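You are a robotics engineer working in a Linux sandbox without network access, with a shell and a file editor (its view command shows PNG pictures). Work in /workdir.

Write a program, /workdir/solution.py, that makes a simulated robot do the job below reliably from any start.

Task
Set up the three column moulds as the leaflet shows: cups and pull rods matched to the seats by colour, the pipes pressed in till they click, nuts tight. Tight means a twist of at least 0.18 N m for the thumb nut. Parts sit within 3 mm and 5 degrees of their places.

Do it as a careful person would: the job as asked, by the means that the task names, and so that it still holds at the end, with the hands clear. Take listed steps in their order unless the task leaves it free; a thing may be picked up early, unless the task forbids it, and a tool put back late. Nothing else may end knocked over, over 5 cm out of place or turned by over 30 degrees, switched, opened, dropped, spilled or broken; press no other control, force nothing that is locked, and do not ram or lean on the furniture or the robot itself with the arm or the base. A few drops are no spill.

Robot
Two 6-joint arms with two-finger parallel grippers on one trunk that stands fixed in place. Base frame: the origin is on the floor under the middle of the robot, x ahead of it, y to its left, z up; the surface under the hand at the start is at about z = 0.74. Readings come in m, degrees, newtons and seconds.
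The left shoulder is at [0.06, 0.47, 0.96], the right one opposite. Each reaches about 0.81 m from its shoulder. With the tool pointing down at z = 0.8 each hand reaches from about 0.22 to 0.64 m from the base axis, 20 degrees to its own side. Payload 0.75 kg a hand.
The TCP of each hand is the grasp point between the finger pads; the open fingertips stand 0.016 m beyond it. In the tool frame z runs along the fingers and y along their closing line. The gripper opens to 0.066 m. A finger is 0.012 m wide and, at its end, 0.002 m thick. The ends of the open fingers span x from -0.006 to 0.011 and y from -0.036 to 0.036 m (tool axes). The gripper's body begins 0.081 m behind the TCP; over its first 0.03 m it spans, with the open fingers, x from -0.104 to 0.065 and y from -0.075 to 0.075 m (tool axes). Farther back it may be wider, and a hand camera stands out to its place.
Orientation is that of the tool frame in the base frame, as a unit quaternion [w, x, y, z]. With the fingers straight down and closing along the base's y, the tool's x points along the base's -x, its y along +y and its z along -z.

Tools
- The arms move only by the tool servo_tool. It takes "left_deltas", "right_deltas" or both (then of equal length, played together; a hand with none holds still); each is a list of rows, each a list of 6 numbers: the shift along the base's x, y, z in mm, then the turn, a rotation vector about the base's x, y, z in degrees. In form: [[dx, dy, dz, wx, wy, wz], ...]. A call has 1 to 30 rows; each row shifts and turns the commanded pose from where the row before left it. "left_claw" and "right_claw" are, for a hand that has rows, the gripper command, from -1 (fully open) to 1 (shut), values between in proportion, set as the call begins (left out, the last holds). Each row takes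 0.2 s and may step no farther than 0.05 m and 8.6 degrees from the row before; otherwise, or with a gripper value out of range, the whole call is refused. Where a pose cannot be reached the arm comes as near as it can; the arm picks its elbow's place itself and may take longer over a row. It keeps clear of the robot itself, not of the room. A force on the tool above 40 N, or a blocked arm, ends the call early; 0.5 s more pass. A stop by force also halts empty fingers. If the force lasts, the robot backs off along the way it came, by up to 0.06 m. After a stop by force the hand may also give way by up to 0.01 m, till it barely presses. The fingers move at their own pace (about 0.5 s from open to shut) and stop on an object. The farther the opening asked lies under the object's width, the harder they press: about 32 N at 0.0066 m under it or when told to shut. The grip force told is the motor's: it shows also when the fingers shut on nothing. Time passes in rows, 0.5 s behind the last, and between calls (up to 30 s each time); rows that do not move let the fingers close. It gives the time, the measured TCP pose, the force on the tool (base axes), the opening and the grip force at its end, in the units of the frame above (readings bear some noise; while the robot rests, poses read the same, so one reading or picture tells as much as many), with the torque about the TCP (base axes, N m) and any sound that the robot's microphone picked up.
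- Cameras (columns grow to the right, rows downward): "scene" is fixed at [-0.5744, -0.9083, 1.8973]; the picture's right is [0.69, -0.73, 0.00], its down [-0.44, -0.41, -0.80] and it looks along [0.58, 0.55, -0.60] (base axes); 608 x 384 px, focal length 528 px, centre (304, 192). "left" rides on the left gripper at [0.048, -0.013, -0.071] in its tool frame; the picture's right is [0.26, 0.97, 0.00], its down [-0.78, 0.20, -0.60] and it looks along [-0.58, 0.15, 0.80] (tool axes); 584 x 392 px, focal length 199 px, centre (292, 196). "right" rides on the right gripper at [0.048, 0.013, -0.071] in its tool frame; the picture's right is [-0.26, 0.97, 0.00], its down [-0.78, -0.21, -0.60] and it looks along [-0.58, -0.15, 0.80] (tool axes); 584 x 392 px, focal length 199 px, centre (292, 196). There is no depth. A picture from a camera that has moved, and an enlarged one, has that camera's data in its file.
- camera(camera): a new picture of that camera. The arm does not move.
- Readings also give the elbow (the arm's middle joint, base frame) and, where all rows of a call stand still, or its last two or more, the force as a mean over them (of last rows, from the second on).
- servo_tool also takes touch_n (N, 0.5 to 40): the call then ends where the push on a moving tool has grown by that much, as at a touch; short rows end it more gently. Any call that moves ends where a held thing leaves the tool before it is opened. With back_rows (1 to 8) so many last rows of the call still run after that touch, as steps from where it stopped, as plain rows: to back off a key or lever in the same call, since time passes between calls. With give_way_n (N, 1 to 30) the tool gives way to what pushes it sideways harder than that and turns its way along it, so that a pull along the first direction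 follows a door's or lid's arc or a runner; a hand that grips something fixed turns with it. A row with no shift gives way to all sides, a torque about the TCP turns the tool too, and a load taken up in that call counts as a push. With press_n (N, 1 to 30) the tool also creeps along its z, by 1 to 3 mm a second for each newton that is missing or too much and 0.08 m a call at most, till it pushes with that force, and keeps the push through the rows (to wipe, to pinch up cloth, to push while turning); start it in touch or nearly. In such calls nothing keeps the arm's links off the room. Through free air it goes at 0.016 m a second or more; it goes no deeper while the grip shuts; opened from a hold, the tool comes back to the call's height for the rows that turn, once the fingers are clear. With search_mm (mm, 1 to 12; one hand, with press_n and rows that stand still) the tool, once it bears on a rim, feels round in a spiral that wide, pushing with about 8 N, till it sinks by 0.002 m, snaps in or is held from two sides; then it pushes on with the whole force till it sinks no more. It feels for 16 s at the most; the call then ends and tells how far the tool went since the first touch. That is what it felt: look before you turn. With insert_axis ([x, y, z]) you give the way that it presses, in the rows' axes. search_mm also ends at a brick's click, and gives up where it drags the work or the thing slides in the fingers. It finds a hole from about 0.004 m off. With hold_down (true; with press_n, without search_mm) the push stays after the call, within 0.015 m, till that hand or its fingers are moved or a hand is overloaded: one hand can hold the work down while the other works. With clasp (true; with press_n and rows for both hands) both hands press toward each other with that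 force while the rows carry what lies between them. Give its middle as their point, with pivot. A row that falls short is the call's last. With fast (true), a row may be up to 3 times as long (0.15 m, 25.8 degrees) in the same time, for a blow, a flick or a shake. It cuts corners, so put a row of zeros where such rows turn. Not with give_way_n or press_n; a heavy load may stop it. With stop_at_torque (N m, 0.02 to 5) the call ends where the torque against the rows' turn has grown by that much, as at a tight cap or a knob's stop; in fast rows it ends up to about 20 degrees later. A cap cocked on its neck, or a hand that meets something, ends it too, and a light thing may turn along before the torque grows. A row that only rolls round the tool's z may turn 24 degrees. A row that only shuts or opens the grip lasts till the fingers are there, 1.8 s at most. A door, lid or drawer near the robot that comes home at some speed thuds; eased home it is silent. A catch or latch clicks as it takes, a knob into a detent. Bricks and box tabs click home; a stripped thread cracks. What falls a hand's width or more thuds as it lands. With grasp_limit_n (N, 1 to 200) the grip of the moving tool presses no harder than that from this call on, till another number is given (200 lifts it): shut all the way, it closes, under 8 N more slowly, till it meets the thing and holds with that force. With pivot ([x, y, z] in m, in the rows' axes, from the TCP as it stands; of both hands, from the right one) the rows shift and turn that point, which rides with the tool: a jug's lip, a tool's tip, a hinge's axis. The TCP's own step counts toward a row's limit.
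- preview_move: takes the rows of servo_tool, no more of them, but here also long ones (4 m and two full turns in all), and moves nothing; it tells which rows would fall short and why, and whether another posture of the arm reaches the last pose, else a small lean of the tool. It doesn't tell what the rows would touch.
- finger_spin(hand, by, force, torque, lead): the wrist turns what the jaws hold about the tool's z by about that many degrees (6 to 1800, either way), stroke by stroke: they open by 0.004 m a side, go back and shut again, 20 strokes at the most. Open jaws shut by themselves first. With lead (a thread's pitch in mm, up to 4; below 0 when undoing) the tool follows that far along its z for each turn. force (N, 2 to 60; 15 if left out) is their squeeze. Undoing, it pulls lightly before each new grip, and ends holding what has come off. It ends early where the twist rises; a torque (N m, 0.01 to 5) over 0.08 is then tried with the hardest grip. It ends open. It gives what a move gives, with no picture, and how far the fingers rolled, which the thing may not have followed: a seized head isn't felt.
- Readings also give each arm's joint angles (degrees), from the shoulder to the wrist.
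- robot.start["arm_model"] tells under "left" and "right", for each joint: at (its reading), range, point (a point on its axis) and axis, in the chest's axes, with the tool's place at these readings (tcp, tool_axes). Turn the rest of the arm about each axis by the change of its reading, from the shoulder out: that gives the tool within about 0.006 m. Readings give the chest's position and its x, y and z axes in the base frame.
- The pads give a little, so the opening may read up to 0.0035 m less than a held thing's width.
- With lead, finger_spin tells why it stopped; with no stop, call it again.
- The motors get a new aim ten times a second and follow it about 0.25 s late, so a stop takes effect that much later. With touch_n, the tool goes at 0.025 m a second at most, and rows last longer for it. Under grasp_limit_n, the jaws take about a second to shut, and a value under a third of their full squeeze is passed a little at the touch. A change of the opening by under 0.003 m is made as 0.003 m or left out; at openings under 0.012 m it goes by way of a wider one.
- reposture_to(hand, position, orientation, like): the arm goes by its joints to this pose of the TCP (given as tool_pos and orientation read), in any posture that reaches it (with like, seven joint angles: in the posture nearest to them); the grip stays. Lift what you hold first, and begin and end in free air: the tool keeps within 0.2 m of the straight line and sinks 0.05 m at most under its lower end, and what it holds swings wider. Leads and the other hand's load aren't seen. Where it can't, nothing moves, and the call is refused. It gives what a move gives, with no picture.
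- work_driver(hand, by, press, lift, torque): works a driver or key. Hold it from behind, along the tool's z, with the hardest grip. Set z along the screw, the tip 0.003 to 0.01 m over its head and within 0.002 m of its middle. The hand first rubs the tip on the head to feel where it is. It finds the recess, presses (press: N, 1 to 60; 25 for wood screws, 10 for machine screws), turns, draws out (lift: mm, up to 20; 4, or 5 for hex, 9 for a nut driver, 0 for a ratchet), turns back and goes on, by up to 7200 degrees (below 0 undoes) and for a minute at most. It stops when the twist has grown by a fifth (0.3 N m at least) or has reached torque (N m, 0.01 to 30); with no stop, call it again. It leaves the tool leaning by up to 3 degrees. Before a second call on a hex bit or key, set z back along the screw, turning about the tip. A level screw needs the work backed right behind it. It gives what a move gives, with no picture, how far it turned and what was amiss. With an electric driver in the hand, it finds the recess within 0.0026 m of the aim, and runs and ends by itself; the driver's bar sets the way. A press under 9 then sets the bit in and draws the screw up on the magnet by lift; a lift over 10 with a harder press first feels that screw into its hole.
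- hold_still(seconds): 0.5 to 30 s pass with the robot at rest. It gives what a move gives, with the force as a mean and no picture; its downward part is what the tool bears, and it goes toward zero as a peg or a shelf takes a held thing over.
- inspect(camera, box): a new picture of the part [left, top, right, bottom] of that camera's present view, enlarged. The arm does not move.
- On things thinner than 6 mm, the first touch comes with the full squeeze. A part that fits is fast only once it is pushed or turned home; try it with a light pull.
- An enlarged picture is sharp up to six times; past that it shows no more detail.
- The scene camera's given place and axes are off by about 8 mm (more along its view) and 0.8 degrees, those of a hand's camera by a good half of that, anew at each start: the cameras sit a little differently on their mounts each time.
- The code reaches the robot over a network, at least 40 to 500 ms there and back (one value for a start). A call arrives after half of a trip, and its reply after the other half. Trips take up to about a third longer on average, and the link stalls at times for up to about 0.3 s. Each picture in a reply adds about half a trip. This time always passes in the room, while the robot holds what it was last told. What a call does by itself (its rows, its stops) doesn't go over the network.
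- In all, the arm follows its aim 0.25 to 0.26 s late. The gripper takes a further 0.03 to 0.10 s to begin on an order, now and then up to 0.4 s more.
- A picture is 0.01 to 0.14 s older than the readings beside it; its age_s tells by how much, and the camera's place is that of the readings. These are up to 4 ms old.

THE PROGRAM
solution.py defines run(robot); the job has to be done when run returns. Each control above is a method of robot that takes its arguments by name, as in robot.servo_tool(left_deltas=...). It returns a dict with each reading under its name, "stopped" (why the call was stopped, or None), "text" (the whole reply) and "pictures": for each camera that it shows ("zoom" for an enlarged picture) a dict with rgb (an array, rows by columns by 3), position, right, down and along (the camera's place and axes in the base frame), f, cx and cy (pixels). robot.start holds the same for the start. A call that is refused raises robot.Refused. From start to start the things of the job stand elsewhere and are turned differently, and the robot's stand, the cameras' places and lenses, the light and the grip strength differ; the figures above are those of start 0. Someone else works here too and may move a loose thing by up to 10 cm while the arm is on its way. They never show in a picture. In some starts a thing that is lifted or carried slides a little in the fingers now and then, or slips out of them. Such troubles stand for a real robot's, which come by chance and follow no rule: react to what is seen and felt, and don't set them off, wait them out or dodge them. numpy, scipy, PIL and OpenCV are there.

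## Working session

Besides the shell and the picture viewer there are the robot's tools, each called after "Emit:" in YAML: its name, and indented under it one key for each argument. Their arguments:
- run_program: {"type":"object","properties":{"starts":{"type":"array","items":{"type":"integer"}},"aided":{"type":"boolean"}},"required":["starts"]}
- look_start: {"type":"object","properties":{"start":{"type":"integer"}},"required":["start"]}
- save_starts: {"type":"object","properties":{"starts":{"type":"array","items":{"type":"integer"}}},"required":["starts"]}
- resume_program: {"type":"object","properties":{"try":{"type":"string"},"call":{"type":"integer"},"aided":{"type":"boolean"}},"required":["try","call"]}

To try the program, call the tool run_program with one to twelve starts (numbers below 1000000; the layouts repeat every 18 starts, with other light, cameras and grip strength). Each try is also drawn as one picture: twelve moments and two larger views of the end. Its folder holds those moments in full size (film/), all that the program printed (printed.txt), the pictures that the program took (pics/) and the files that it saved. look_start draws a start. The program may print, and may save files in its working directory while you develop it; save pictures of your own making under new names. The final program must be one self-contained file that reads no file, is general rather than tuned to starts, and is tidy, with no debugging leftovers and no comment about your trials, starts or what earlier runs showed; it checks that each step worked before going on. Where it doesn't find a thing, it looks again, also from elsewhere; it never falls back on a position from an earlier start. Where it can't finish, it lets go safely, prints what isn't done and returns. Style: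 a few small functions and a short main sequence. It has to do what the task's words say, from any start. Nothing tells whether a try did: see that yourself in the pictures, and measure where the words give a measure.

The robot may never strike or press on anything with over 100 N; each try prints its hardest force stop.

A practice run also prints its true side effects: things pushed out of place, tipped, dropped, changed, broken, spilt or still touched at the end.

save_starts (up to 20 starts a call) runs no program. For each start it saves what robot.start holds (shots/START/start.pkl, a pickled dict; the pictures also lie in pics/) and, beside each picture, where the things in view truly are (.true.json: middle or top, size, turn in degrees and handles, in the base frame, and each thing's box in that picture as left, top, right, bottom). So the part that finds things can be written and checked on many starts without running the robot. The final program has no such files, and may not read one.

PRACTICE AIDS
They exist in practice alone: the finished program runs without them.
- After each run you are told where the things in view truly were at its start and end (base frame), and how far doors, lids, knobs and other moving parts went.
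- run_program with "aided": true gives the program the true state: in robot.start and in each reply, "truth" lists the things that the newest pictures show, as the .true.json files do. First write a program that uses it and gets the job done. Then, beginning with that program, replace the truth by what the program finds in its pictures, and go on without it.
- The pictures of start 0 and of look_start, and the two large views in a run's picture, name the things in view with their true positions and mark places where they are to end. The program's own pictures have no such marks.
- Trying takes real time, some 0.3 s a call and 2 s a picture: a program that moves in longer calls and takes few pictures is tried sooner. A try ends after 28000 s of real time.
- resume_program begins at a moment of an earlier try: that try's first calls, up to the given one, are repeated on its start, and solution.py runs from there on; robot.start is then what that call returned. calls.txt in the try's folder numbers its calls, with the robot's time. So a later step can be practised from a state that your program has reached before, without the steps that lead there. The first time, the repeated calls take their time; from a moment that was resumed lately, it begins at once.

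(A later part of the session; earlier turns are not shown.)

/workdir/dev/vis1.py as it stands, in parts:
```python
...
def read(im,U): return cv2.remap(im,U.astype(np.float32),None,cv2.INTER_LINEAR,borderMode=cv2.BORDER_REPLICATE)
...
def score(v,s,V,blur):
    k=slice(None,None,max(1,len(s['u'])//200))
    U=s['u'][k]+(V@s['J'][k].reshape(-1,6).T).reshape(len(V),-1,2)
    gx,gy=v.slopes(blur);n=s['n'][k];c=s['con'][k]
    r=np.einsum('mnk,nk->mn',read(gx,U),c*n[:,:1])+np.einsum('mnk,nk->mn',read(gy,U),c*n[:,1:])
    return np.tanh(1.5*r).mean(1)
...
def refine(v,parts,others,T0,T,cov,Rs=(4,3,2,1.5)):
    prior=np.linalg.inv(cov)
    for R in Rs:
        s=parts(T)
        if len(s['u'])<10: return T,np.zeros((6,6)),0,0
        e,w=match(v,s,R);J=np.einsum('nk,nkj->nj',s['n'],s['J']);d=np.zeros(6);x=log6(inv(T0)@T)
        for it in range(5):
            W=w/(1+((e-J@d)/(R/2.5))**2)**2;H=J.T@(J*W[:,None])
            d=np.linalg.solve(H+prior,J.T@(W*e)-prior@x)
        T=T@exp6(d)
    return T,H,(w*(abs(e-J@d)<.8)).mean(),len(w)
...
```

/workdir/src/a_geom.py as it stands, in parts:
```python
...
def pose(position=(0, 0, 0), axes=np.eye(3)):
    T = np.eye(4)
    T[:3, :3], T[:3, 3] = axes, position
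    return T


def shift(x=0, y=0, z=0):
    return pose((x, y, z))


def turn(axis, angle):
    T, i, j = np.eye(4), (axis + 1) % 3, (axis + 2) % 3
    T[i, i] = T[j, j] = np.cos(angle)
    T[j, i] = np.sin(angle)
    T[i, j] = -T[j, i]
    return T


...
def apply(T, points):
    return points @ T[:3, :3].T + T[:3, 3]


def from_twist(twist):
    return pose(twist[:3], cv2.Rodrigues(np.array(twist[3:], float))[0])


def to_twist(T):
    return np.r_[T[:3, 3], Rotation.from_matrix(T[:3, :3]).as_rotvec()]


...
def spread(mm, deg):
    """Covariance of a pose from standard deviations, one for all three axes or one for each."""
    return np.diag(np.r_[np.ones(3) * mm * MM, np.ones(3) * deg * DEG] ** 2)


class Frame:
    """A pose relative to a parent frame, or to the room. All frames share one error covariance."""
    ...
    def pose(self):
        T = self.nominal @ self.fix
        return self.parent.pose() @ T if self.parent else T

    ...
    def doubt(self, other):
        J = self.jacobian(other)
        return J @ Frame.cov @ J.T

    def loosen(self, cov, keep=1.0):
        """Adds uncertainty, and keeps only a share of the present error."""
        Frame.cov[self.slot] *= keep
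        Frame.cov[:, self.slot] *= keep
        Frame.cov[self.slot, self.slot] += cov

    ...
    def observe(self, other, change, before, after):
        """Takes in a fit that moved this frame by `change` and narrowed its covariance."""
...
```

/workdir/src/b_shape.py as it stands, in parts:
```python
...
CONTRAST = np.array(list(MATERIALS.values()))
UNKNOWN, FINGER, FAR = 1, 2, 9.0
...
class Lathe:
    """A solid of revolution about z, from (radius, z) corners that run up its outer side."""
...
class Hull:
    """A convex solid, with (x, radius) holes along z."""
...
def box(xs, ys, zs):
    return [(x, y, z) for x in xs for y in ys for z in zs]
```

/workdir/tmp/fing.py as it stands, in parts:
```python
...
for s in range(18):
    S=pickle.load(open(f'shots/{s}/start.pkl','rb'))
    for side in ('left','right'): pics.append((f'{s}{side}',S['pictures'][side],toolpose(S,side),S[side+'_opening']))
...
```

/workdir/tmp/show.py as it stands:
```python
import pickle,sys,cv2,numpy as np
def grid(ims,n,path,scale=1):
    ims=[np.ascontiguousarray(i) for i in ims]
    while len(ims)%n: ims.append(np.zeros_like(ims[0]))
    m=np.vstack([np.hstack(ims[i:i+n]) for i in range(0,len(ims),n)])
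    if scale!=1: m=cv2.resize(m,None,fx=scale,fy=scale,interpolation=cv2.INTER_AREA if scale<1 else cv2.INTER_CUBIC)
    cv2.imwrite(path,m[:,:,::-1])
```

View /workdir/tmp/a.png

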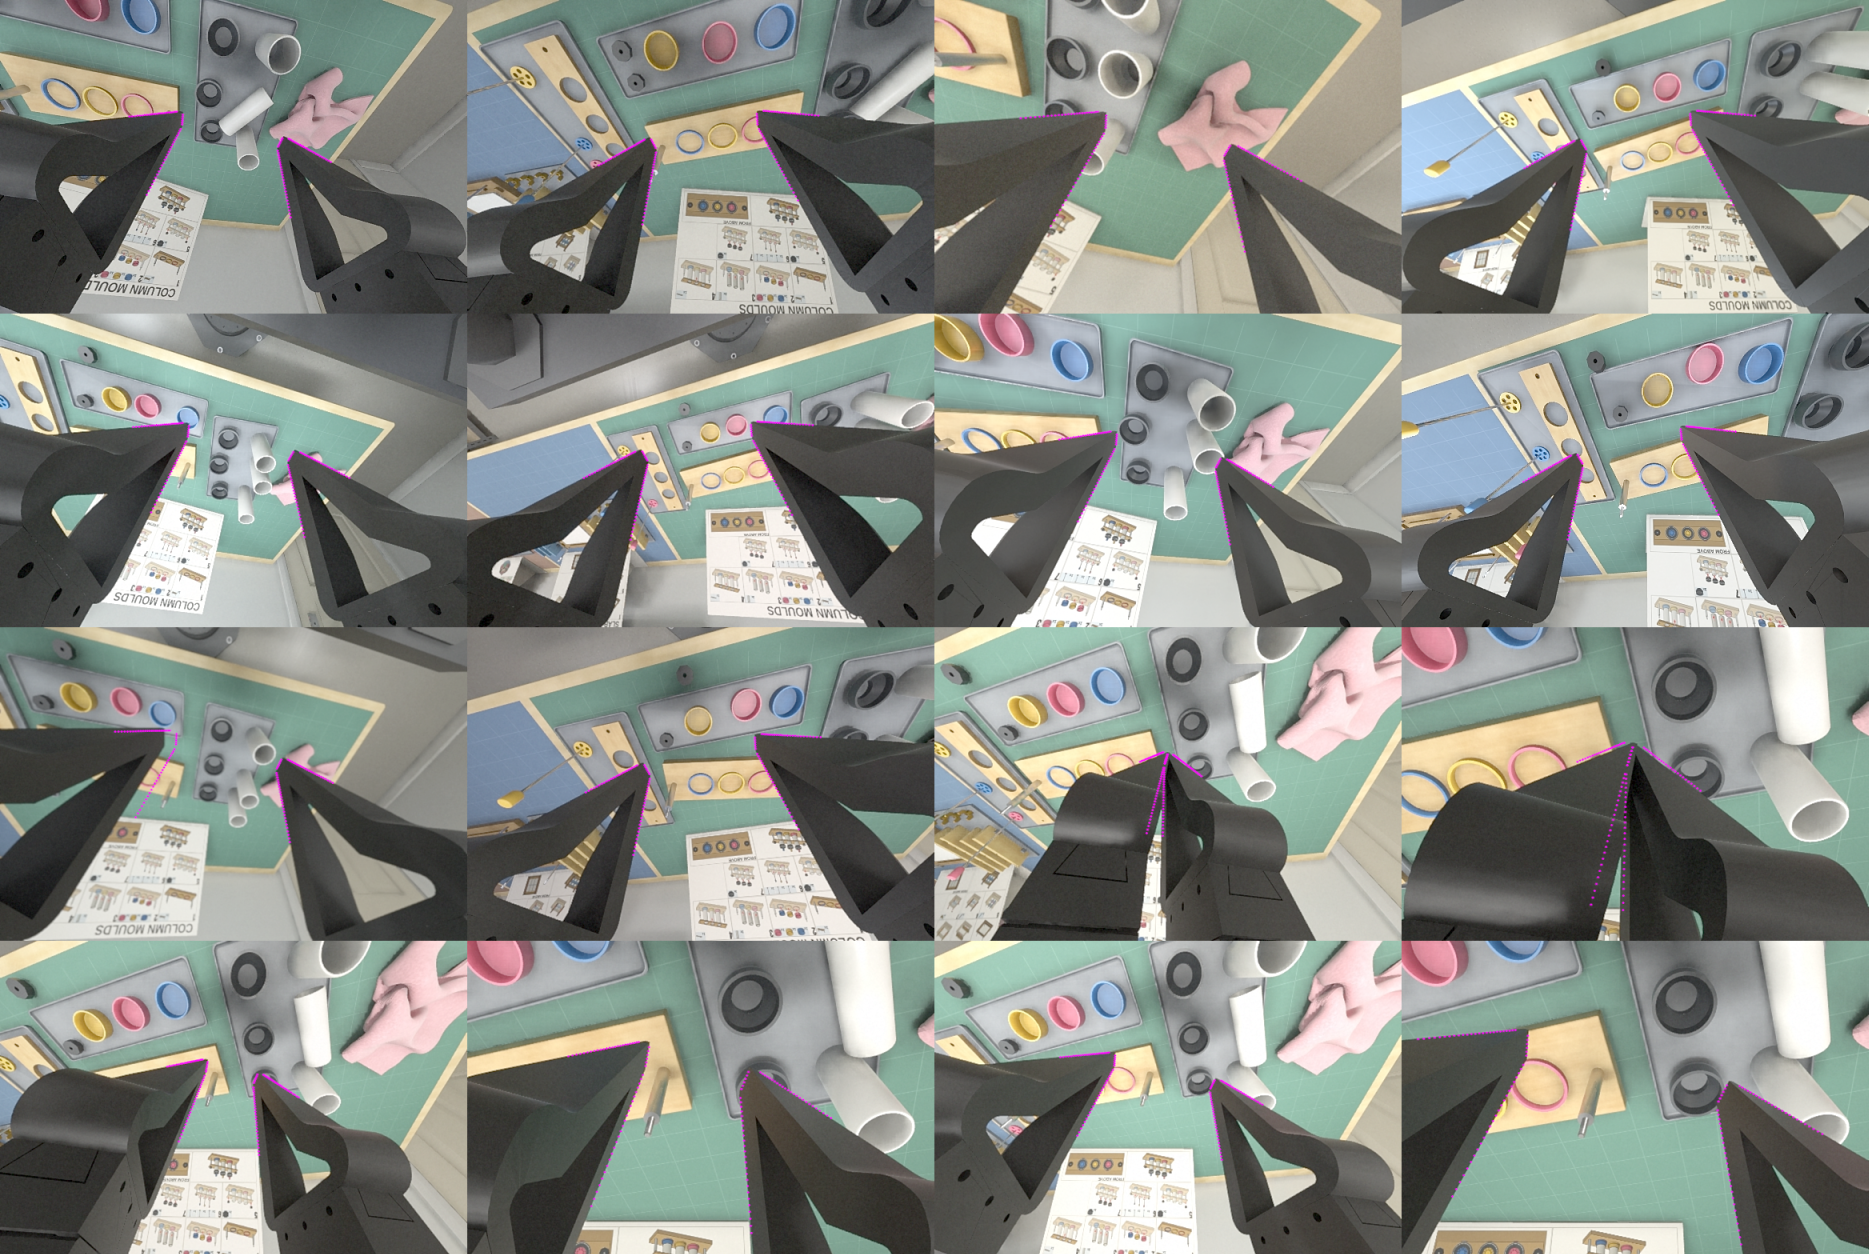

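```bash
cd /workdir
cd src; cat >> b_shape.py <<'E'
SEAT_X = dict(pink=-72, yellow=0, blue=72)
POST_X, ROW_Y = (-137, 137), 3
BOARD_TOP, RING_TOP, SHOULDER, STUD_TOP = 23, 31, 105, 127
CUP_FLOOR, CUP_HEIGHT, PIPE_LENGTH, BRACE_THICK, SPIGOT = 2.2, 24, 120, 10, 10


def shape(kind, colour):
    if kind == "base":
        ring = [(30.9, BOARD_TOP), (30.9, RING_TOP), (27.6, RING_TOP), (27.6, BOARD_TOP)]
        post = [(7, BOARD_TOP), (7, SHOULDER), (3, SHOULDER), (3, STUD_TOP), (0, STUD_TOP)]
        return ([Hull("wood", box((-155, 155), (-55, 55), (3.3, BOARD_TOP)))]
                + [Lathe(name, ring, x, ROW_Y) for name, x in SEAT_X.items()]
                + [Lathe("steel", post, x, ROW_Y) for x in POST_X])
    if kind == "brace":
        holes = [(x, 23) for x in SEAT_X.values()] + [(x, 3.3) for x in POST_X]
        return ([Hull("wood", box((-150, 150), (-29, 29), (0, BRACE_THICK)), holes)]
                + [Lathe("wood", [(r, BRACE_THICK), (r, 0)], x) for x, r in holes])
    if kind == "nut":
        octagon = [(14.4 * np.cos(a), 14.4 * np.sin(a), z) for a in np.arange(8) * 45 * DEG for z in (6, 18)]
        return [Hull("black", octagon, [(0, 2.8)]), Lathe("black", [(2.8, 18), (2.8, 0), (9, 0), (9, 6)])]
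    if kind == "rod":
        return [Lathe(colour, [(0, 0), (18, 0), (18, 5), (0, 5)]), Lathe("steel", [(2, 5), (2, 158)]),
                Lathe(colour, [(0, 158), (7.5, 158), (7.5, 178), (0, 178)])]
    profiles = dict(
        cup=[(0, 0), (25.6, 0), (25.6, CUP_HEIGHT), (23.4, CUP_HEIGHT), (23.4, CUP_FLOOR), (0, CUP_FLOOR)],
        pipe=[(19.5, 0), (22, 0), (22, PIPE_LENGTH), (19.5, PIPE_LENGTH), (19.5, 0)],
        collar=[(14.7, 0), (17.5, 0), (17.5, SPIGOT), (23.8, SPIGOT), (28, 18), (28, 34), (24.8, 34),
                (24.8, 20), (14.7, 9.6), (14.7, 0)])
    return [Lathe(colour, profiles[kind])]


def finger_shape(opening):
    """Both fingers in the tool frame: the tips, whose outline is known, and masks for the rest."""
    tip = box((-1.4, 8.3), (0, 2.2), [16]) + box((-16.8, 17.7), (4.1, 20), [-28])
    rest = box((-12, 19), (2, 20), [-13]) + box((-20, 33), (2, 34), [-36]) + box((-30, 26), (4, 44), [-80])
    return [Hull(material, [(x, side * (y + opening / MM / 2), z) for x, y, z in corners])
            for material, corners in (("finger", tip), ("unknown", rest)) for side in (-1, 1)]


E
cat > c_vision.py <<'E'
# ---------------------------------------------------------------- vision

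def sample(image, pixels):
    return cv2.remap(image, pixels.astype(np.float32), None, cv2.INTER_LINEAR, borderMode=cv2.BORDER_REPLICATE)


class View:
    """A picture, with the frame of the camera that took it and the things that it may show."""

    def __init__(self, picture, camera, things):
        self.camera, self.things = camera, things
        self.f, self.centre = picture["f"], np.array([picture["cx"], picture["cy"]]) - .5
        self.size = np.array(picture["rgb"].shape[1::-1])
        self.rgb = cv2.GaussianBlur(picture["rgb"].astype(np.float32), (0, 0), .6)
        r, g, b = np.moveaxis(np.log(self.rgb + 10), 2, 0)
        self.tone = np.dstack([(r + g + b) / 3, r - g, g - b])
        self.gradients = {}

    def project(self, points):
        return points[..., :2] / np.maximum(points[..., 2:], 5 * MM) * self.f + self.centre

    def shows(self, points):
        pixels = self.project(points)
        return (points[..., Z] > 20 * MM) & ((pixels > 3) & (pixels < self.size - 4)).all(-1)

    def gradient(self, blur):
        if blur not in self.gradients:
            tone = cv2.GaussianBlur(self.tone, (0, 0), blur) * (2.5 * blur)
            self.gradients[blur] = np.gradient(tone, axis=1), np.gradient(tone, axis=0)
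        return self.gradients[blur]

    def scene(self, without):
        back = inv(self.camera.pose())
        return [(thing, back @ thing.pose()) for thing in self.things if thing.known and thing is not without]

    def cast(self, scene, rays):
        """For each ray, the length, material and upward slope of what it meets in the scene."""
        depth, material, slope = np.full(len(rays), FAR), np.zeros(len(rays), int), np.zeros(len(rays))
        units, up = rays / norm(rays, axis=1)[:, None], self.camera.pose()[Z, :3]
        for thing, T in scene:
            for solid in thing.solids:
                centre = apply(T, solid.centre)
                gap = centre @ centre - solid.radius ** 2
                near = np.flatnonzero(units @ centre > (np.sqrt(gap) if gap > 0 else -FAR))
                if len(near):
                    with np.errstate(all="ignore"):
                        t, normal = solid.cast(inv(T)[:3, 3], rays[near] @ T[:3, :3])
                    first = t < depth[near]
                    hit = near[first]
                    depth[hit], material[hit] = t[first], solid.material
                    slope[hit] = normal[first] * (up @ T[:3, Z]) * (solid.material != FINGER)
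        return depth, material, slope


class Outline:
    """Points on the edges of a thing that a view should show if the thing is at pose T."""

    def __init__(self, view, thing, T):
        self.view, eye = view, inv(T)[:3, 3]
        step = max(.7 * MM, 4 * norm(eye) / view.f)
        edges = [edge for solid in thing.solids for edge in solid.edges(eye, step)]
        local, tangents = (np.concatenate(column) for column in zip(*edges))
        shown = view.shows(apply(T, local))
        local, tangents = local[shown], tangents[shown]
        points = apply(T, local)
        along = view.project(apply(T, local + 1e-5 * tangents)) - view.project(points)
        normals = along[:, ::-1] * [-1, 1] / (norm(along, axis=1)[:, None] + 1e-12)
        aside = np.c_[normals, 0 * normals[:, 0]] * .15 * MM
        hits = view.cast(view.scene(thing) + [(thing, T)], np.r_[points - aside, points + aside])
        depth, material, slope = (hit.reshape(2, -1) for hit in hits)
        contrast = CONTRAST[material[1]] - CONTRAST[material[0]]
        contrast[:, 0] += .35 * (material[0] == material[1]) * (slope[1] - slope[0])
        keep = ((depth.max(0) > 1 - MM / points[:, Z]) & (norm(contrast, axis=1) > .15)
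                & (material != UNKNOWN).all(0))
        self.local, points, self.normals, contrast = local[keep], points[keep], normals[keep], contrast[keep]
        self.count, self.pixels = len(points), view.project(points)
        self.contrast = contrast / (contrast ** 2).sum(1)[:, None]
        self.scale = view.f / points[:, Z]
        J = (T[:2, :3] - (points[:, :2] / points[:, 2:])[..., None] * T[Z, :3]) * self.scale[:, None, None]
        self.J = np.concatenate([J, np.cross(self.local[:, None], J)], 2)

    def score(self, twists, blur):
        """How well the picture's edges agree with the outline after each of the small motions."""
        some = slice(None, None, self.count // 120 + 1)
        pixels = self.pixels[some] + (twists @ self.J[some].reshape(-1, 6).T).reshape(len(twists), -1, 2)
        agreement = sum(np.einsum("mnk,nk->mn", sample(gradient, pixels), self.contrast[some] * normal[some, None])
                        for gradient, normal in zip(self.view.gradient(blur), self.normals.T))
        return np.tanh(1.5 * agreement).mean(1)

    def search(self, cov, swarm=400):
        """The best small motion within the covariance, by a swarm of guesses that closes in."""
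        root = np.linalg.cholesky(cov)
        width = np.sqrt(((self.J @ root) ** 2).sum((1, 2)).mean())
        guesses, step = np.r_[np.zeros((1, 6)), RNG.normal(size=(2 * swarm, 6)) * 1.2], 1.0
        while width * step > 1:
            blur = 2 ** np.clip(np.round(np.log2(width * step / 4)), 0, 3)
            merit = self.score(guesses @ root.T, blur) - .002 * (guesses ** 2).sum(1)
            best, step = guesses[np.argsort(-merit)[:swarm // 20]], step * .6
            jumps = RNG.normal(size=(swarm, 6)) * RNG.uniform(.2, .9, (swarm, 1)) * step
            guesses = np.r_[best, np.repeat(best, 20, 0) + jumps]
        return root @ guesses[0]

    def match(self, reach):
        """For each point, how many pixels off the nearest fitting edge lies, and how well it fits."""
        offsets, along = np.arange(-reach - 2, reach + 2.01, .5), self.normals[:, None, ::-1] * [-1, 1]
        line = self.pixels[:, None] + offsets[:, None] * self.normals[:, None]
        rgb, tone = (sum(sample(image, line + k * along) for k in (-1, 0, 1)) / 3
                     for image in (self.view.rgb, self.view.tone))
        steep, offsets = norm(rgb[:, 3:-1] - rgb[:, 1:-3], axis=2), offsets[3:-3]
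        before, here, after = steep[:, :-2], steep[:, 1:-1], steep[:, 2:]
        agreement = ((tone[:, 6:] - tone[:, :-6]) * self.contrast[:, None]).sum(2)
        weight = np.clip(2 * agreement, 0, 1) * (here >= before) * (here > after)
        offsets = offsets + np.clip((before - after) / np.minimum(before - 2 * here + after, -1e-6), -1, 1) / 4
        best = np.arange(self.count), (weight * np.exp(-(offsets / reach) ** 2)).argmax(1)
        return offsets[best], weight[best]


class Fit:
    """The pose of a thing in a view. Its quality is the share of the outline that was found."""

    def __init__(self, view, thing):
        self.view, self.thing, self.quality = view, thing, 0.0
        T = expected = inv(view.camera.pose()) @ thing.pose()
        self.before = thing.doubt(view.camera) + spread(.15, .1)
        prior, outline = np.linalg.inv(self.before), Outline(view, thing, T)
        self.count = outline.count
        for share, reach in ((1, 0), (1 / 16, 0), (0, 3), (0, 2), (0, 1.5)):
            if outline.count < 12:
                return
            if share:
                step = outline.search(self.before * share)
            else:
                step, information = self.solve(outline, reach, prior, to_twist(inv(expected) @ T))
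            T = T @ from_twist(step)
            if reach != 1.5 and step.any():
                outline = Outline(view, thing, T)
        self.change, self.after = to_twist(inv(expected) @ T), np.linalg.inv(information + prior)
        self.count, self.quality, self.outline = outline.count, self.share, outline

    def solve(self, outline, reach, prior, change):
        noise = np.hypot(1, .3 * MM * outline.scale)
        offsets, weights = outline.match(reach * np.round(np.median(noise)))
        J = np.einsum("nk,nkj->nj", outline.normals, outline.J) / noise[:, None]
        offsets, step = offsets / noise, np.zeros(6)
        for _ in range(5):
            w = weights / (1 + ((offsets - J @ step) * 2.5 / reach) ** 2) ** 2 * min(2, 150 / outline.count)
            information = J.T @ (J * w[:, None])
            step = np.linalg.solve(information + prior, J.T @ (w * offsets) - prior @ change)
        self.share = (weights * (abs(offsets - J @ step) < .8)).mean()
        return step, information

    def accept(self):
        self.thing.observe(self.view.camera, self.change, self.before, self.after)


E
cat > d_arm.py <<'E'
# ---------------------------------------------------------------- arms

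UPPER_ARM, FOREARM, HAND, FULL_OPENING = 0.30594, 0.3, 0.1997, 0.066
SHOULDERS = dict(left=np.array([.06, .47, .96]), right=np.array([.06, -.47, .96]))
JOINTS = ((Z, 0), (Y, 0), (Y, UPPER_ARM), (Z, FOREARM), (Y, 0), (Z, 0))
SAG = np.array([0, -.8, -.45, 0, -.25, 0]) * DEG
PLAY = np.array([.2, .6, .35, .15, .12, .3]) * DEG


def links(q):
    return [shift(z=length) @ turn(axis, angle) for (axis, length), angle in zip(JOINTS, q)]


def forward(side, q):
    return np.linalg.multi_dot([pose(SHOULDERS[side]), *links(q), shift(z=HAND)])


def inverse(side, T):
    x, y, z = T[:3, 3] - HAND * T[:3, Z] - SHOULDERS[side]
    elbow = np.arccos(np.clip((x * x + y * y + z * z - UPPER_ARM ** 2 - FOREARM ** 2) / (2 * UPPER_ARM * FOREARM), -1, 1))
    swing = np.arctan2(y, x)
    lift = np.arctan2(np.hypot(x, y), z) - np.arctan2(FOREARM * np.sin(elbow), UPPER_ARM + FOREARM * np.cos(elbow))
    W = (turn(Z, swing) @ turn(Y, lift + elbow)).T @ T
    return np.array([swing, lift, elbow, np.arctan2(W[Y, Z], W[X, Z]), np.arccos(np.clip(W[Z, Z], -1, 1)),
                     np.arctan2(W[Z, Y], -W[Z, X])])


def read_pose(reply, side):
    return pose(reply[side + "_tool_pos"], Rotation.from_quat(np.roll(reply[side + "_orientation"], -1)).as_matrix())


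def camera_pose(picture):
    axes = np.c_[picture["right"], picture["down"], picture["along"]]
    return pose(picture["position"], Rotation.from_matrix(axes).as_matrix())


class Linkage:
    """The chain of frames from the shoulder to the tool, its camera and its fingers."""

    def __init__(self, start, side):
        self.side, self.opening = side, None
        self.chain = [Frame(None, pose(SHOULDERS[side]), spread(6, .7))]
        for (axis, _), deg in zip(JOINTS, (1, 1, 1, 2, 2, 2)):
            self.chain.append(Frame(self.chain[-1], np.eye(4), spread(.3, np.where(np.arange(3) == axis, deg, .05))))
        self.tool = Frame(self.chain[-1], shift(z=HAND), spread(.5, .12))
        mount = inv(read_pose(start, side)) @ camera_pose(start["pictures"][side])
        self.camera = Frame(self.tool, mount, spread(np.array([3, 3, 6]), .6))
        self.fingers = Frame(self.tool, np.eye(4), spread(.4, .4))
        self.fingers.known, self.fingers.kind = True, "fingers"
        self.q = inverse(side, read_pose(start, side))
        self.sense(read_pose(start, side), start[side + "_opening"])

    def sense(self, T, opening):
        """Takes in a read pose. The tool's small unmodelled error fades with the way gone."""
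        q = inverse(self.side, T)
        keep = np.exp(-norm(q - self.q) / (25 * DEG))
        self.tool.loosen(spread(.5, .12) * (1 - keep ** 2), keep)
        self.tool.fix, self.q = from_twist(to_twist(self.tool.fix) * keep), q
        for frame, link in zip(self.chain[1:], links(q)):
            frame.nominal = link
        if self.opening is None or abs(opening - self.opening) > .15 * MM:
            self.opening, self.fingers.solids = opening, finger_shape(opening)

    def true_pose(self, q):
        nominal = [self.chain[0].nominal, *links(q), self.tool.nominal]
        return np.linalg.multi_dot([T @ frame.fix for T, frame in zip(nominal, self.chain + [self.tool])])

    def joints(self, T):
        """The joint readings at which the tool truly is at T."""
        aim = T
        for _ in range(4):
            q = inverse(self.side, aim)
            aim = T @ inv(self.true_pose(q)) @ forward(self.side, q)
        return inverse(self.side, aim)


E
cd ..; cat > tmp/t1.py <<'E'
import sys,time,json,pickle;sys.path[:0]=['tmp']
from show import grid
for f in 'a_geom b_shape c_vision d_arm'.split(): exec(open(f'src/{f}.py').read())
np.set_printoptions(suppress=True,linewidth=200,precision=1)
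st=sys.argv[1]
S=pickle.load(open(f'shots/{st}/start.pkl','rb'));log=pickle.load(open(f'runs/006_start{st}/log.pkl','rb'))
arms={s:Linkage(S,s) for s in ('left','right')};parts=[]
for t in json.load(open(f'shots/{st}/pics/000_scene.true.json'))['things']:
    k=[k for k in ('cup','pipe','collar','nut','rod','brace','base') if k in t['name']][0]
    R=turn(Z,t['yaw']*DEG)@turn(X,np.pi/2*(t['tilt']>80));T=pose(t['centre'])@R@shift(z=-t['size'][2]/2)
    tr=T.copy();T[:2,3]+=RNG.normal(size=2)*.003*(k!='base')
    p=Frame(None,T,spread(np.array([4,4,1]),np.array([.3,.3,1.])) if k!='base' else spread(.3,.1)) if not 5<t['tilt'] else Frame(None,T,spread(4,8))
    p.kind=k;p.known=True;p.true=tr;p.solids=shape(k,dict(pipe='white',collar='black',nut='black').get(k,t['name'].split()[0]));parts.append(p)
parts.sort(key=lambda p:p.kind!='base');ims=[]
for i,l in enumerate(x for x in log if x['kind']=='pic'):
    a=arms[l['side']];P=l['P'];t0=time.process_time()
    a.sense(camera_pose(P)@inv(a.camera.nominal),l['r'][a.side+'_opening']);v=View(P,a.camera,parts+[a.fingers]);out=[];im=P['rgb'].copy();c0=a.camera.pose()
    for p in [a.fingers]+parts:
        f=Fit(v,p)
        if f.count>=12: out.append('%s%.2f'%(p.kind[:2],f.quality))
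        if f.quality>.35:
            f.accept()
            for u in f.outline.pixels: cv2.circle(im,tuple(int(x*16) for x in u),8,(255,0,255),-1,cv2.LINE_AA,4)
    print(i,l['side'],l['zoom'],'%.2fs'%(time.process_time()-t0),to_twist(inv(c0)@a.camera.pose())/np.r_[[MM]*3,[DEG]*3],' '.join(out));ims.append(im)
for p in parts: print(p.kind,(p.pose()-p.true)[:3,3]/MM,end=' ')
for a in arms.values(): print(to_twist(a.camera.fix)/np.r_[[MM]*3,[DEG]*3])
grid(ims[::5][:12],3,'tmp/a.png')
E
OMP_NUM_THREADS=1 python3 tmp/t1.py 12
```

```text
0 right 1 0.48s [-1.8  4.3 -2.6  1.8  0.1 -3.6] fi0.98 ba0.70 cu0.71 co0.48 cu0.72 co0.44 cu0.53 pi0.45 pi0.91 nu0.94 nu0.89
1 right 1 0.19s [-0.2 -0.4 -0.1  0.1  0.1  0.1] fi0.91 ba0.60 cu0.62 co0.54 cu0.77 co0.50 cu0.43 pi0.46 pi0.63
2 right 1 0.24s [ 0.2  0.5  0.4 -0.2  0.2 -0. ] fi0.97 ba0.55 cu0.74 co0.46 cu0.69 co0.45 cu0.50 co0.57 pi0.48 pi0.80 pi0.46 nu0.97 nu0.65
3 right 1 0.20s [-0.1  0.1  0.1  0.  -0.   0. ] fi0.98 ba0.59 cu0.61 co0.49 cu0.65 co0.39 cu0.47 co0.48 pi0.48 pi0.69 pi0.52 nu0.93 nu0.64
4 right 1 0.28s [ 0.1  0.5  0.5 -0.   0.   0. ] fi0.97 ba0.59 cu0.66 ro0.79 cu0.63 co0.44 cu0.35 co0.47 br0.96 pi0.63 pi0.52 nu0.59
5 right 1 0.23s [ 0.9 -0.2 -0.4  0.1 -0.1 -0. ] fi0.96 ba0.54 cu0.57 ro0.64 cu0.73 ro0.52 cu0.57 ro0.52 br0.92 nu0.93 nu0.83
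6 right 1 0.21s [ 0.4 -0.   0.1 -0.   0.   0.1] fi0.98 ba0.58 cu0.74 cu0.71 ro0.48 co0.60 br0.93 nu0.97 nu0.90
7 right 1 0.16s [ 0.1  0.2  0.1 -0.  -0.  -0. ] fi0.96 ba0.57 cu0.75 cu0.74 ro0.45 ro0.48 co0.64 br0.89 nu0.95 nu0.90
8 right 1 0.21s [ 0.   0.4  0.2  0.1 -0.1 -0. ] fi0.99 ba0.55 cu0.65 co0.50 cu0.65 co0.46 cu0.62 co0.60 pi0.43 pi0.55 pi0.48
9 right 1 0.21s [ 0.2 -0.1  0.1  0.1  0.1  0.1] fi0.93 ba0.53 cu0.57 co0.56 cu0.60 co0.47 cu0.43 pi0.48 pi0.53 pi0.43 nu0.85 nu0.64
10 right 1 0.17s [ 0.3 -0.2  0.2  0.   0.   0. ] fi0.91 ba0.62 cu0.60 cu0.61 co0.45 cu0.41 co0.50 br0.88 pi0.54 pi0.49 nu0.37
11 right 1 0.21s [-0.  -0.   0.1  0.  -0.  -0. ] fi0.92 ba0.65 cu0.58 cu0.62 co0.52 cu0.47 co0.54 br0.81 pi0.42 pi0.48 nu0.31
12 right 1 0.23s [ 0.  -0.2 -0.2 -0.   0.1 -0. ] fi0.97 ba0.60 cu0.72 ro0.58 cu0.69 ro0.51 cu0.61 ro0.50 br0.97 nu0.83
13 right 1 0.18s [ 0.1 -0.3  0.1  0.1  0.   0. ] fi0.96 ba0.61 cu0.67 ro0.66 cu0.72 cu0.52 co0.52 br0.95 pi0.52 nu0.94
14 right 1 0.23s [-0.   0.3  0.1  0.   0.   0. ] fi0.94 ba0.61 cu0.63 co0.40 cu0.61 co0.42 cu0.54 co0.53 pi0.41 pi0.71 pi0.36 nu0.92 nu0.67
15 right 1 0.23s [-0.   0.1 -0.1  0.   0.  -0. ] fi0.95 ba0.56 cu0.63 co0.43 cu0.66 co0.41 cu0.48 co0.51 pi0.41 pi0.56 pi0.38 nu0.91 nu0.58
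16 right 1 0.27s [ 0.2 -0.5  0.4  0.  -0.   0. ] fi1.00 ba0.60 cu0.62 ro0.63 co0.50 cu0.61 ro0.44 co0.46 cu0.51 ro0.45 br0.96 pi0.36 nu0.91
17 right 1 0.22s [ 0.2 -0.3 -0.2  0.1  0.  -0.1] fi0.98 ba0.63 cu0.76 cu0.79 ro0.52 ro0.50 co0.50 br0.89 nu0.85
18 right 1 0.21s [ 0.1 -0.3 -0.3  0.   0.   0. ] fi0.99 ba0.64 ro0.65 ro0.63 ro0.60 br0.94 nu0.87
19 right 3.5 0.20s [ 0.2 -0.2 -0.2 -0.1 -0.  -0. ] fi0.73 ba0.79 ro0.66 br0.82
20 right 3 0.15s [ 0.   0.1  0.   0.  -0.  -0. ] fi0.93 ba0.77 br0.92
21 right 1 0.23s [-0.1  0.2  0.4 -0.  -0.  -0.1] fi0.93 ba0.54 cu0.62 ro0.58 cu0.63 cu0.40 br0.83 nu0.76 nu0.91
22 right 4 0.20s [0.1 0.1 0.  0.  0.  0. ] fi0.92 ba0.77 cu0.84 nu0.85
23 right 2 0.21s [-0.  0.  0.  0.  0. -0.] fi0.89 ba0.72 cu0.56 cu0.73 nu0.82 nu0.89
24 right 1 0.19s [-0.1 -0.3 -0.1 -0.   0.  -0. ] fi0.89 ba0.54 ro0.66 ro0.56 ro0.55 br0.92
25 right 3 0.15s [ 0.   0.2  0.1  0.  -0.   0. ] fi0.77 ro0.71 ro0.73 br0.97
26 right 5 0.14s [-0.1  0.   0.1  0.   0.   0. ] ro0.82 ro0.72 br0.87
27 right 3 0.18s [-0.  -0.2 -0.  -0.  -0.   0. ] fi0.82 ba0.71 ro0.74 ro0.68 br0.97
28 left 1 0.40s [ 1.1  0.5 -8.7  0.9 -0.1 -1.6] fi0.94 ba0.67 cu0.92 co0.69 cu0.81 co0.64 cu0.76 co0.70 br1.00 pi0.51 pi0.66 pi0.55
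29 left 1 0.25s [-0.5 -0.3 -1.5 -0.2  0.3  0.1] fi0.99 ba0.73 cu0.83 ro0.59 cu0.69 co0.96 cu0.96 ro0.49 co0.76 br0.86
30 left 1 0.25s [-0.  -0.4 -0.3  0.  -0.  -0.1] fi0.98 ba0.71 cu0.81 ro0.63 cu0.65 ro0.54 cu0.93 ro0.50 co0.85 br0.92 nu0.82
31 left 1 0.17s [ 0.  -0.1 -0.  -0.   0.  -0. ] fi0.98 ba0.69 cu0.82 ro0.67 cu0.76 ro0.55 cu0.96 ro0.54 br0.91 nu0.84
32 left 1 0.21s [-0.  -0.1 -0.1  0.  -0.   0. ] fi0.98 ba0.69 cu0.86 ro0.50 cu0.80 ro0.57 cu0.87 ro0.78 br0.90 nu0.90
33 left 1 0.18s [ 0.5  0.1 -0.6  0.  -0.3 -0.1] fi0.98 ba0.71 cu0.98 co0.75 cu0.91 co0.66 cu0.89 co0.87 pi0.42 pi0.41 pi0.73
34 left 1 0.17s [-0.1 -0.3 -0.1 -0.   0.1 -0.1] fi0.85 ba0.72 cu0.78 cu0.75 ro0.51 cu0.90 ro0.52 br0.89 nu0.58 nu0.84
35 left 1 0.17s [ 0.   0.   0.1 -0.  -0.1 -0.1] fi0.69 ba0.74 cu0.82 cu0.82 ro0.59 cu0.95 br0.92 nu0.84 nu0.84
36 left 1 0.17s [ 0.   0.1  0.2 -0.  -0.  -0. ] fi0.98 ba0.65 cu0.88 ro0.62 ro0.48 cu0.94 ro0.54 co0.87 br0.94
37 left 1 0.21s [ 0.   0.3 -0.   0.  -0.  -0.1] fi0.94 ba0.74 cu0.91 ro0.67 cu0.91 ro0.53 br0.94 nu0.92 nu0.94
38 left 1 0.26s [ 0.3 -0.2 -0.4  0.1 -0.  -0. ] fi0.96 ba0.72 cu0.79 ro0.64 cu0.69 co0.86 cu0.85 ro0.59 co0.68 br0.80 nu0.91 nu0.96
39 left 1 0.28s [ 0.1  0.  -0.1 -0.  -0.  -0. ] fi0.99 ba0.69 cu0.76 ro0.56 cu0.70 ro0.54 co0.86 cu0.84 ro0.49 co0.69 br0.82 nu0.90 nu0.66
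40 left 1 0.21s [ 0.2  0.1 -0.3 -0.  -0.   0. ] fi0.92 ba0.81 cu0.97 cu0.92 cu0.73 co0.77 br1.00 nu0.87 nu0.93
41 left 1 0.23s [ 0.2  0.1  0.  -0.   0.  -0. ] fi0.88 ba0.70 cu0.75 ro0.58 cu0.72 ro0.56 cu0.88 ro0.76 br0.88 nu0.88 nu0.70
42 left 1 0.21s [-0.1 -0.   0.  -0.  -0.  -0. ] fi1.00 ba0.67 cu0.92 ro0.64 cu0.75 cu0.90 ro0.55 co0.86 br0.94
43 left 1 0.20s [-0.   0.   0.1 -0.   0.   0. ] fi1.00 ba0.64 cu0.87 ro0.64 cu0.86 cu0.89 ro0.63 co0.89 br0.95
44 left 1 0.24s [ 0.1 -0.1  0.1  0.  -0.  -0.1] fi0.94 ba0.71 cu0.92 ro0.70 cu0.94 co0.93 cu0.91 ro0.57 co0.65 br0.91 nu0.90 nu0.81
45 left 1 0.24s [ 0.1  0.2  0.1 -0.   0.  -0. ] fi1.00 ba0.68 cu0.90 ro0.58 cu0.86 ro0.56 co0.90 cu0.87 ro0.53 co0.78 br0.93 pi0.45 nu0.84
46 left 1 0.21s [-0.1  0.7  0.   0.   0.   0. ] fi0.99 ba0.71 cu0.93 co0.65 cu0.95 co0.66 cu0.85 co0.71 br1.00 pi0.70 pi0.27 pi0.54 nu0.97
47 left 5 0.15s [ 0.3  0.   0.1  0.  -0.  -0. ] ba0.85 co0.76 co0.87 co0.47 pi0.95
48 left 2 0.15s [ 0.   0.1  0.1  0.  -0.   0. ] fi0.92 ba0.53 co0.71 co0.89 co0.73 pi0.64 pi0.92 pi0.38
49 left 1 0.19s [-0.   0.1 -0.   0.   0.   0. ] fi0.94 ba0.60 cu0.85 co0.86 cu0.79 co0.69 cu0.92 co0.63 pi0.51 pi0.72 pi0.61
50 left 3 0.22s [-0.2 -0.  -0.1 -0.   0.   0. ] fi0.86 ba0.81 co0.92 co0.73 co0.74 pi0.86 pi0.32
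51 left 4 0.17s [ 0.  -0.1  0.  -0.  -0.  -0. ] fi0.87 ba0.64 co0.86 co0.69 pi0.64
52 left 1 0.20s [ 0.3  0.3  0.3  0.1 -0.  -0. ] ba0.96 cu0.93 co0.44 cu0.89 ro0.63 co0.69 cu0.92 br0.99 pi0.78 pi0.71 pi0.50 nu0.95 nu0.88
53 left 2 0.15s [ 0. -0. -0. -0. -0.  0.] ba0.99 cu0.83 co0.82 cu0.82 co0.83 pi0.81 pi0.61
54 left 1 0.22s [ 0.   0.2  0.   0.  -0.  -0. ] fi0.87 ba0.58 cu0.97 co0.41 cu0.89 co0.71 cu0.93 co0.74 pi0.69 pi0.71 pi0.49 nu0.94
55 left 2 0.18s [-0.  -0.  -0.1 -0.   0.   0. ] fi0.87 ba0.72 cu0.81 co0.83 cu0.81 co0.81 pi0.83 pi0.62
56 left 1 0.21s [ 0.   0.1  0.  -0.  -0.  -0. ] fi0.95 ba0.62 cu0.93 co0.44 cu0.85 co0.68 cu0.92 co0.70 pi0.73 pi0.72 pi0.54 nu0.89
57 left 2 0.21s [-0.1 -0.1 -0.1 -0.   0.   0. ] fi0.94 ba0.82 cu0.84 co0.81 cu0.82 co0.83 pi0.81 pi0.65
base [-0.   0.   0.1] cup [-0.2  0.1  0. ] rod [ 0.7 -0.5  0. ] collar [-0.9  1.  -0.6] cup [-0.   0.   0.1] rod [ 0.6 -0.4  0.4] collar [-0.5  0.6 -0.6] cup [-0.4  0.1 -0.6] rod [ 1.1 -1.1 -0.8] collar [-0.   0.4 -0.8] brace [-0.2 -0.3 -0.5] pipe [-0.7  0.7  1. ] pipe [ 0.3 -0.2  0.5] pipe [-0.7 -0.   0.9] nut [-0.   0.   0.2] nut [ 0.1  0.1 -0.1] [ 2.1  1.7 -7.   0.   0.  -0.4]
[-1.6 -0.4 -3.8  0.4  0.1 -0.1]
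```

View /workdir/tmp/a.png

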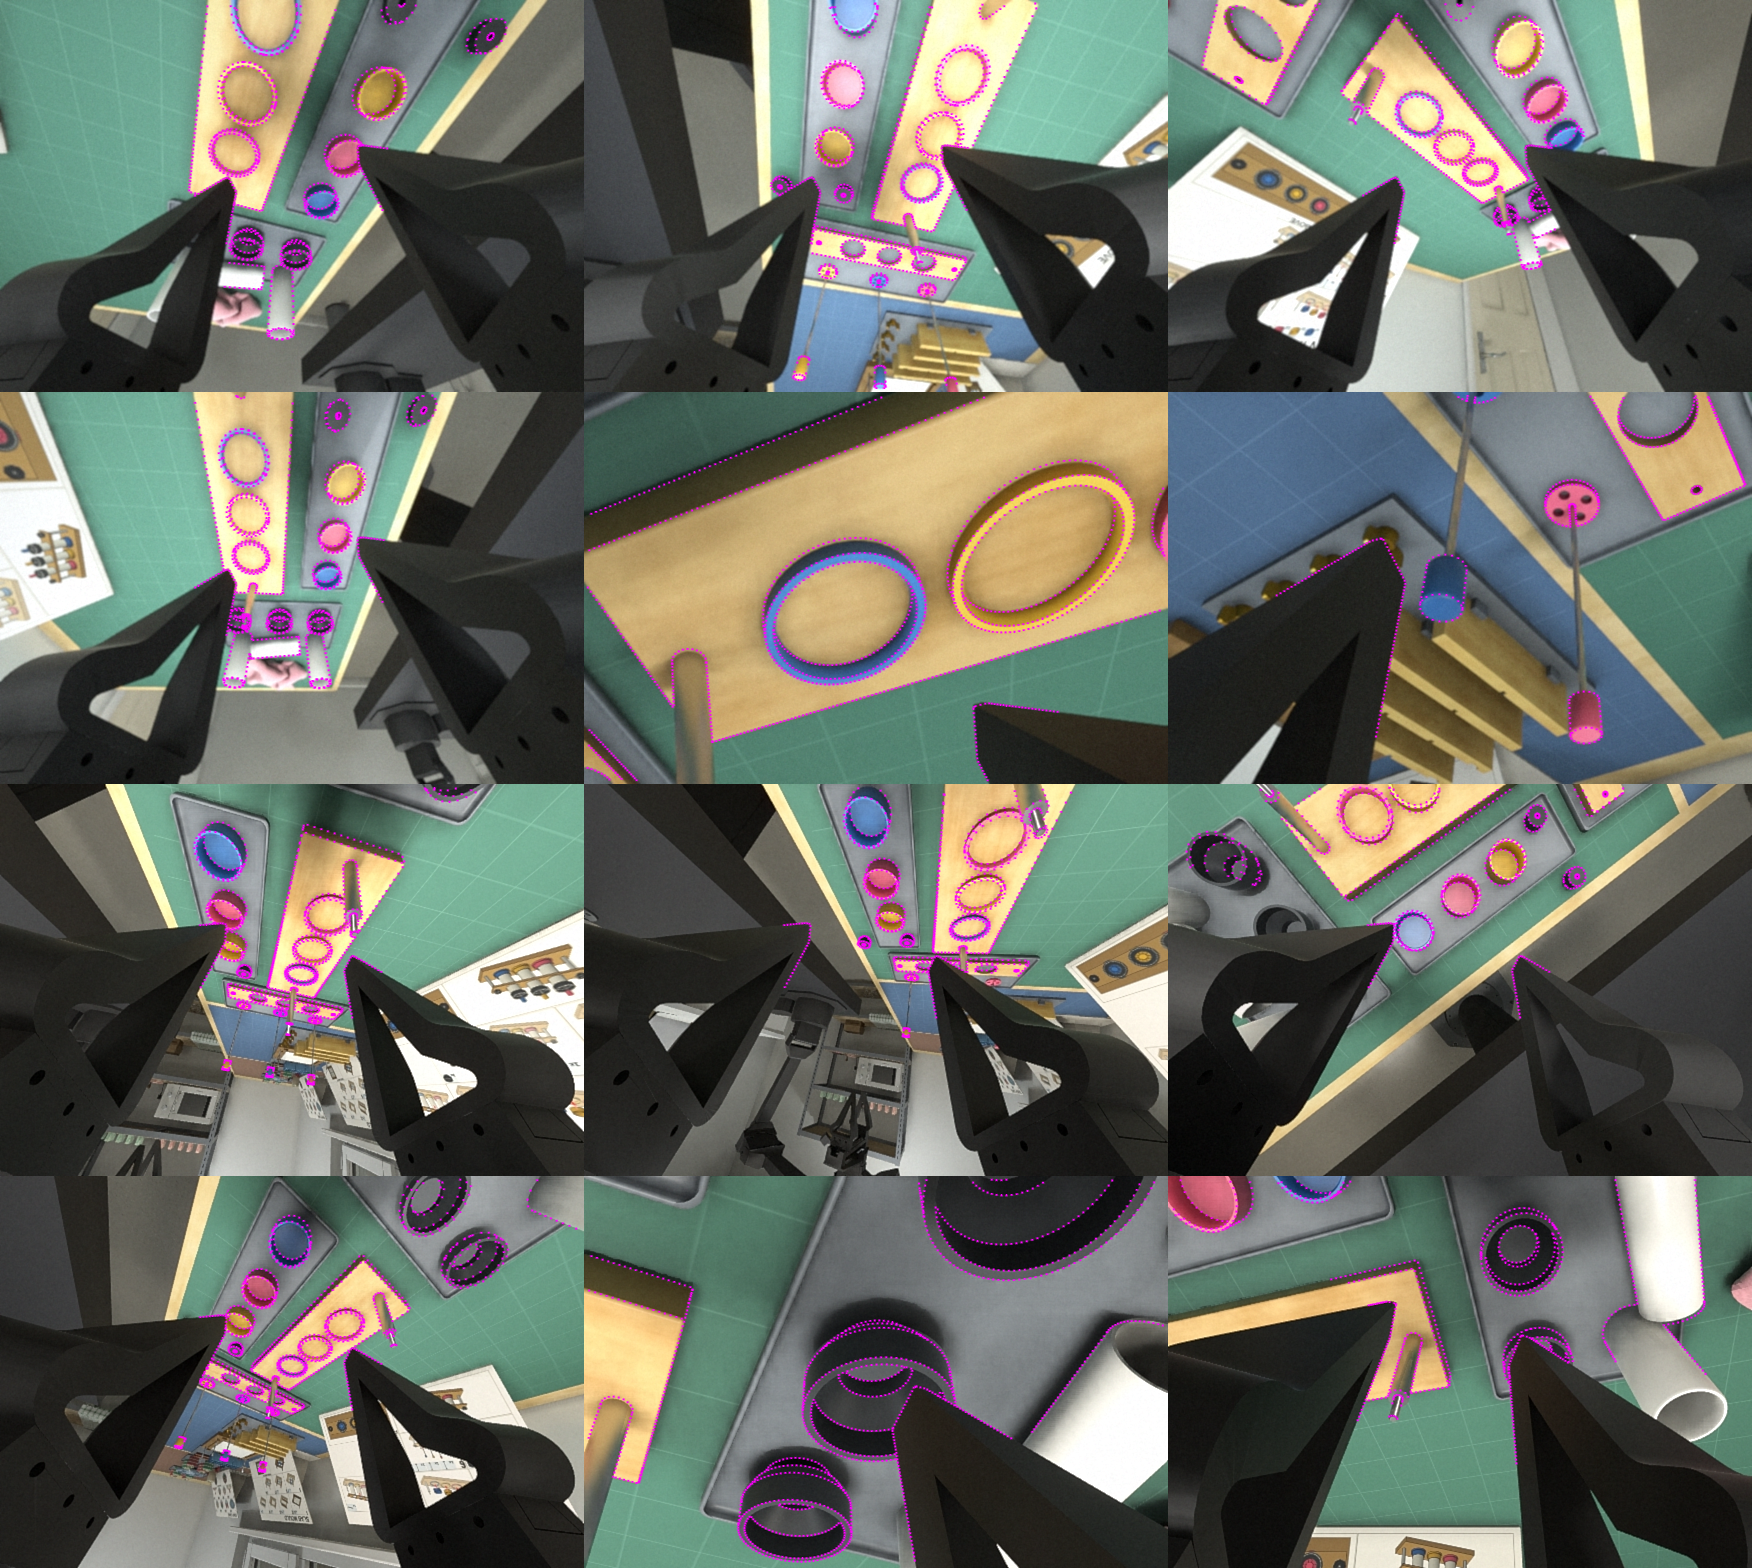

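```bash
cd /workdir; python3 - <<'E'
import pickle,numpy as np
S=pickle.load(open('shots/0/start.pkl','rb'))
for s in ('left','right'):
    m=S['arm_model'][s]
    print(type(m), m.keys() if isinstance(m,dict) else '')
    for j in m['joints']: print({k:j[k] for k in ('at','range','axis')})
print([k for k in S])
E
cat > tmp/leaf.py <<'E'
import sys,json,pickle;sys.path[:0]=['tmp']
from show import grid
for f in 'a_geom b_shape c_vision d_arm'.split(): exec(open(f'src/{f}.py').read())
ims=[]
for s in range(18):
    S=pickle.load(open(f'shots/{s}/start.pkl','rb'));P=S['pictures']['scene'];C=inv(camera_pose(P))
    xs,ys=np.meshgrid(np.linspace(-.6,.6,400),np.linspace(1.05,.15,300));W=np.dstack([ys,-xs,0*xs+.74]);Q=apply(C,W)
    im=sample(P['rgb'],Q[...,:2]/Q[...,2:]*P['f']+[P['cx'],P['cy']])
    for x in (.3,.5,.7,.8): cv2.line(im,(0,int((1.05-x)/.003)),(400,int((1.05-x)/.003)),(255,0,0))
    cv2.putText(im,str(s),(5,20),0,.7,(255,255,0),2);ims.append(im)
grid(ims,5,'tmp/a.png')
E
python3 tmp/leaf.py
```

```text
<class 'dict'> dict_keys(['at', 'range', 'point', 'axis', 'slides', 'tcp', 'tool_axes'])Traceback (most recent call last):
  File "<stdin>", line 6, in <module>
KeyError: 'joints'
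```

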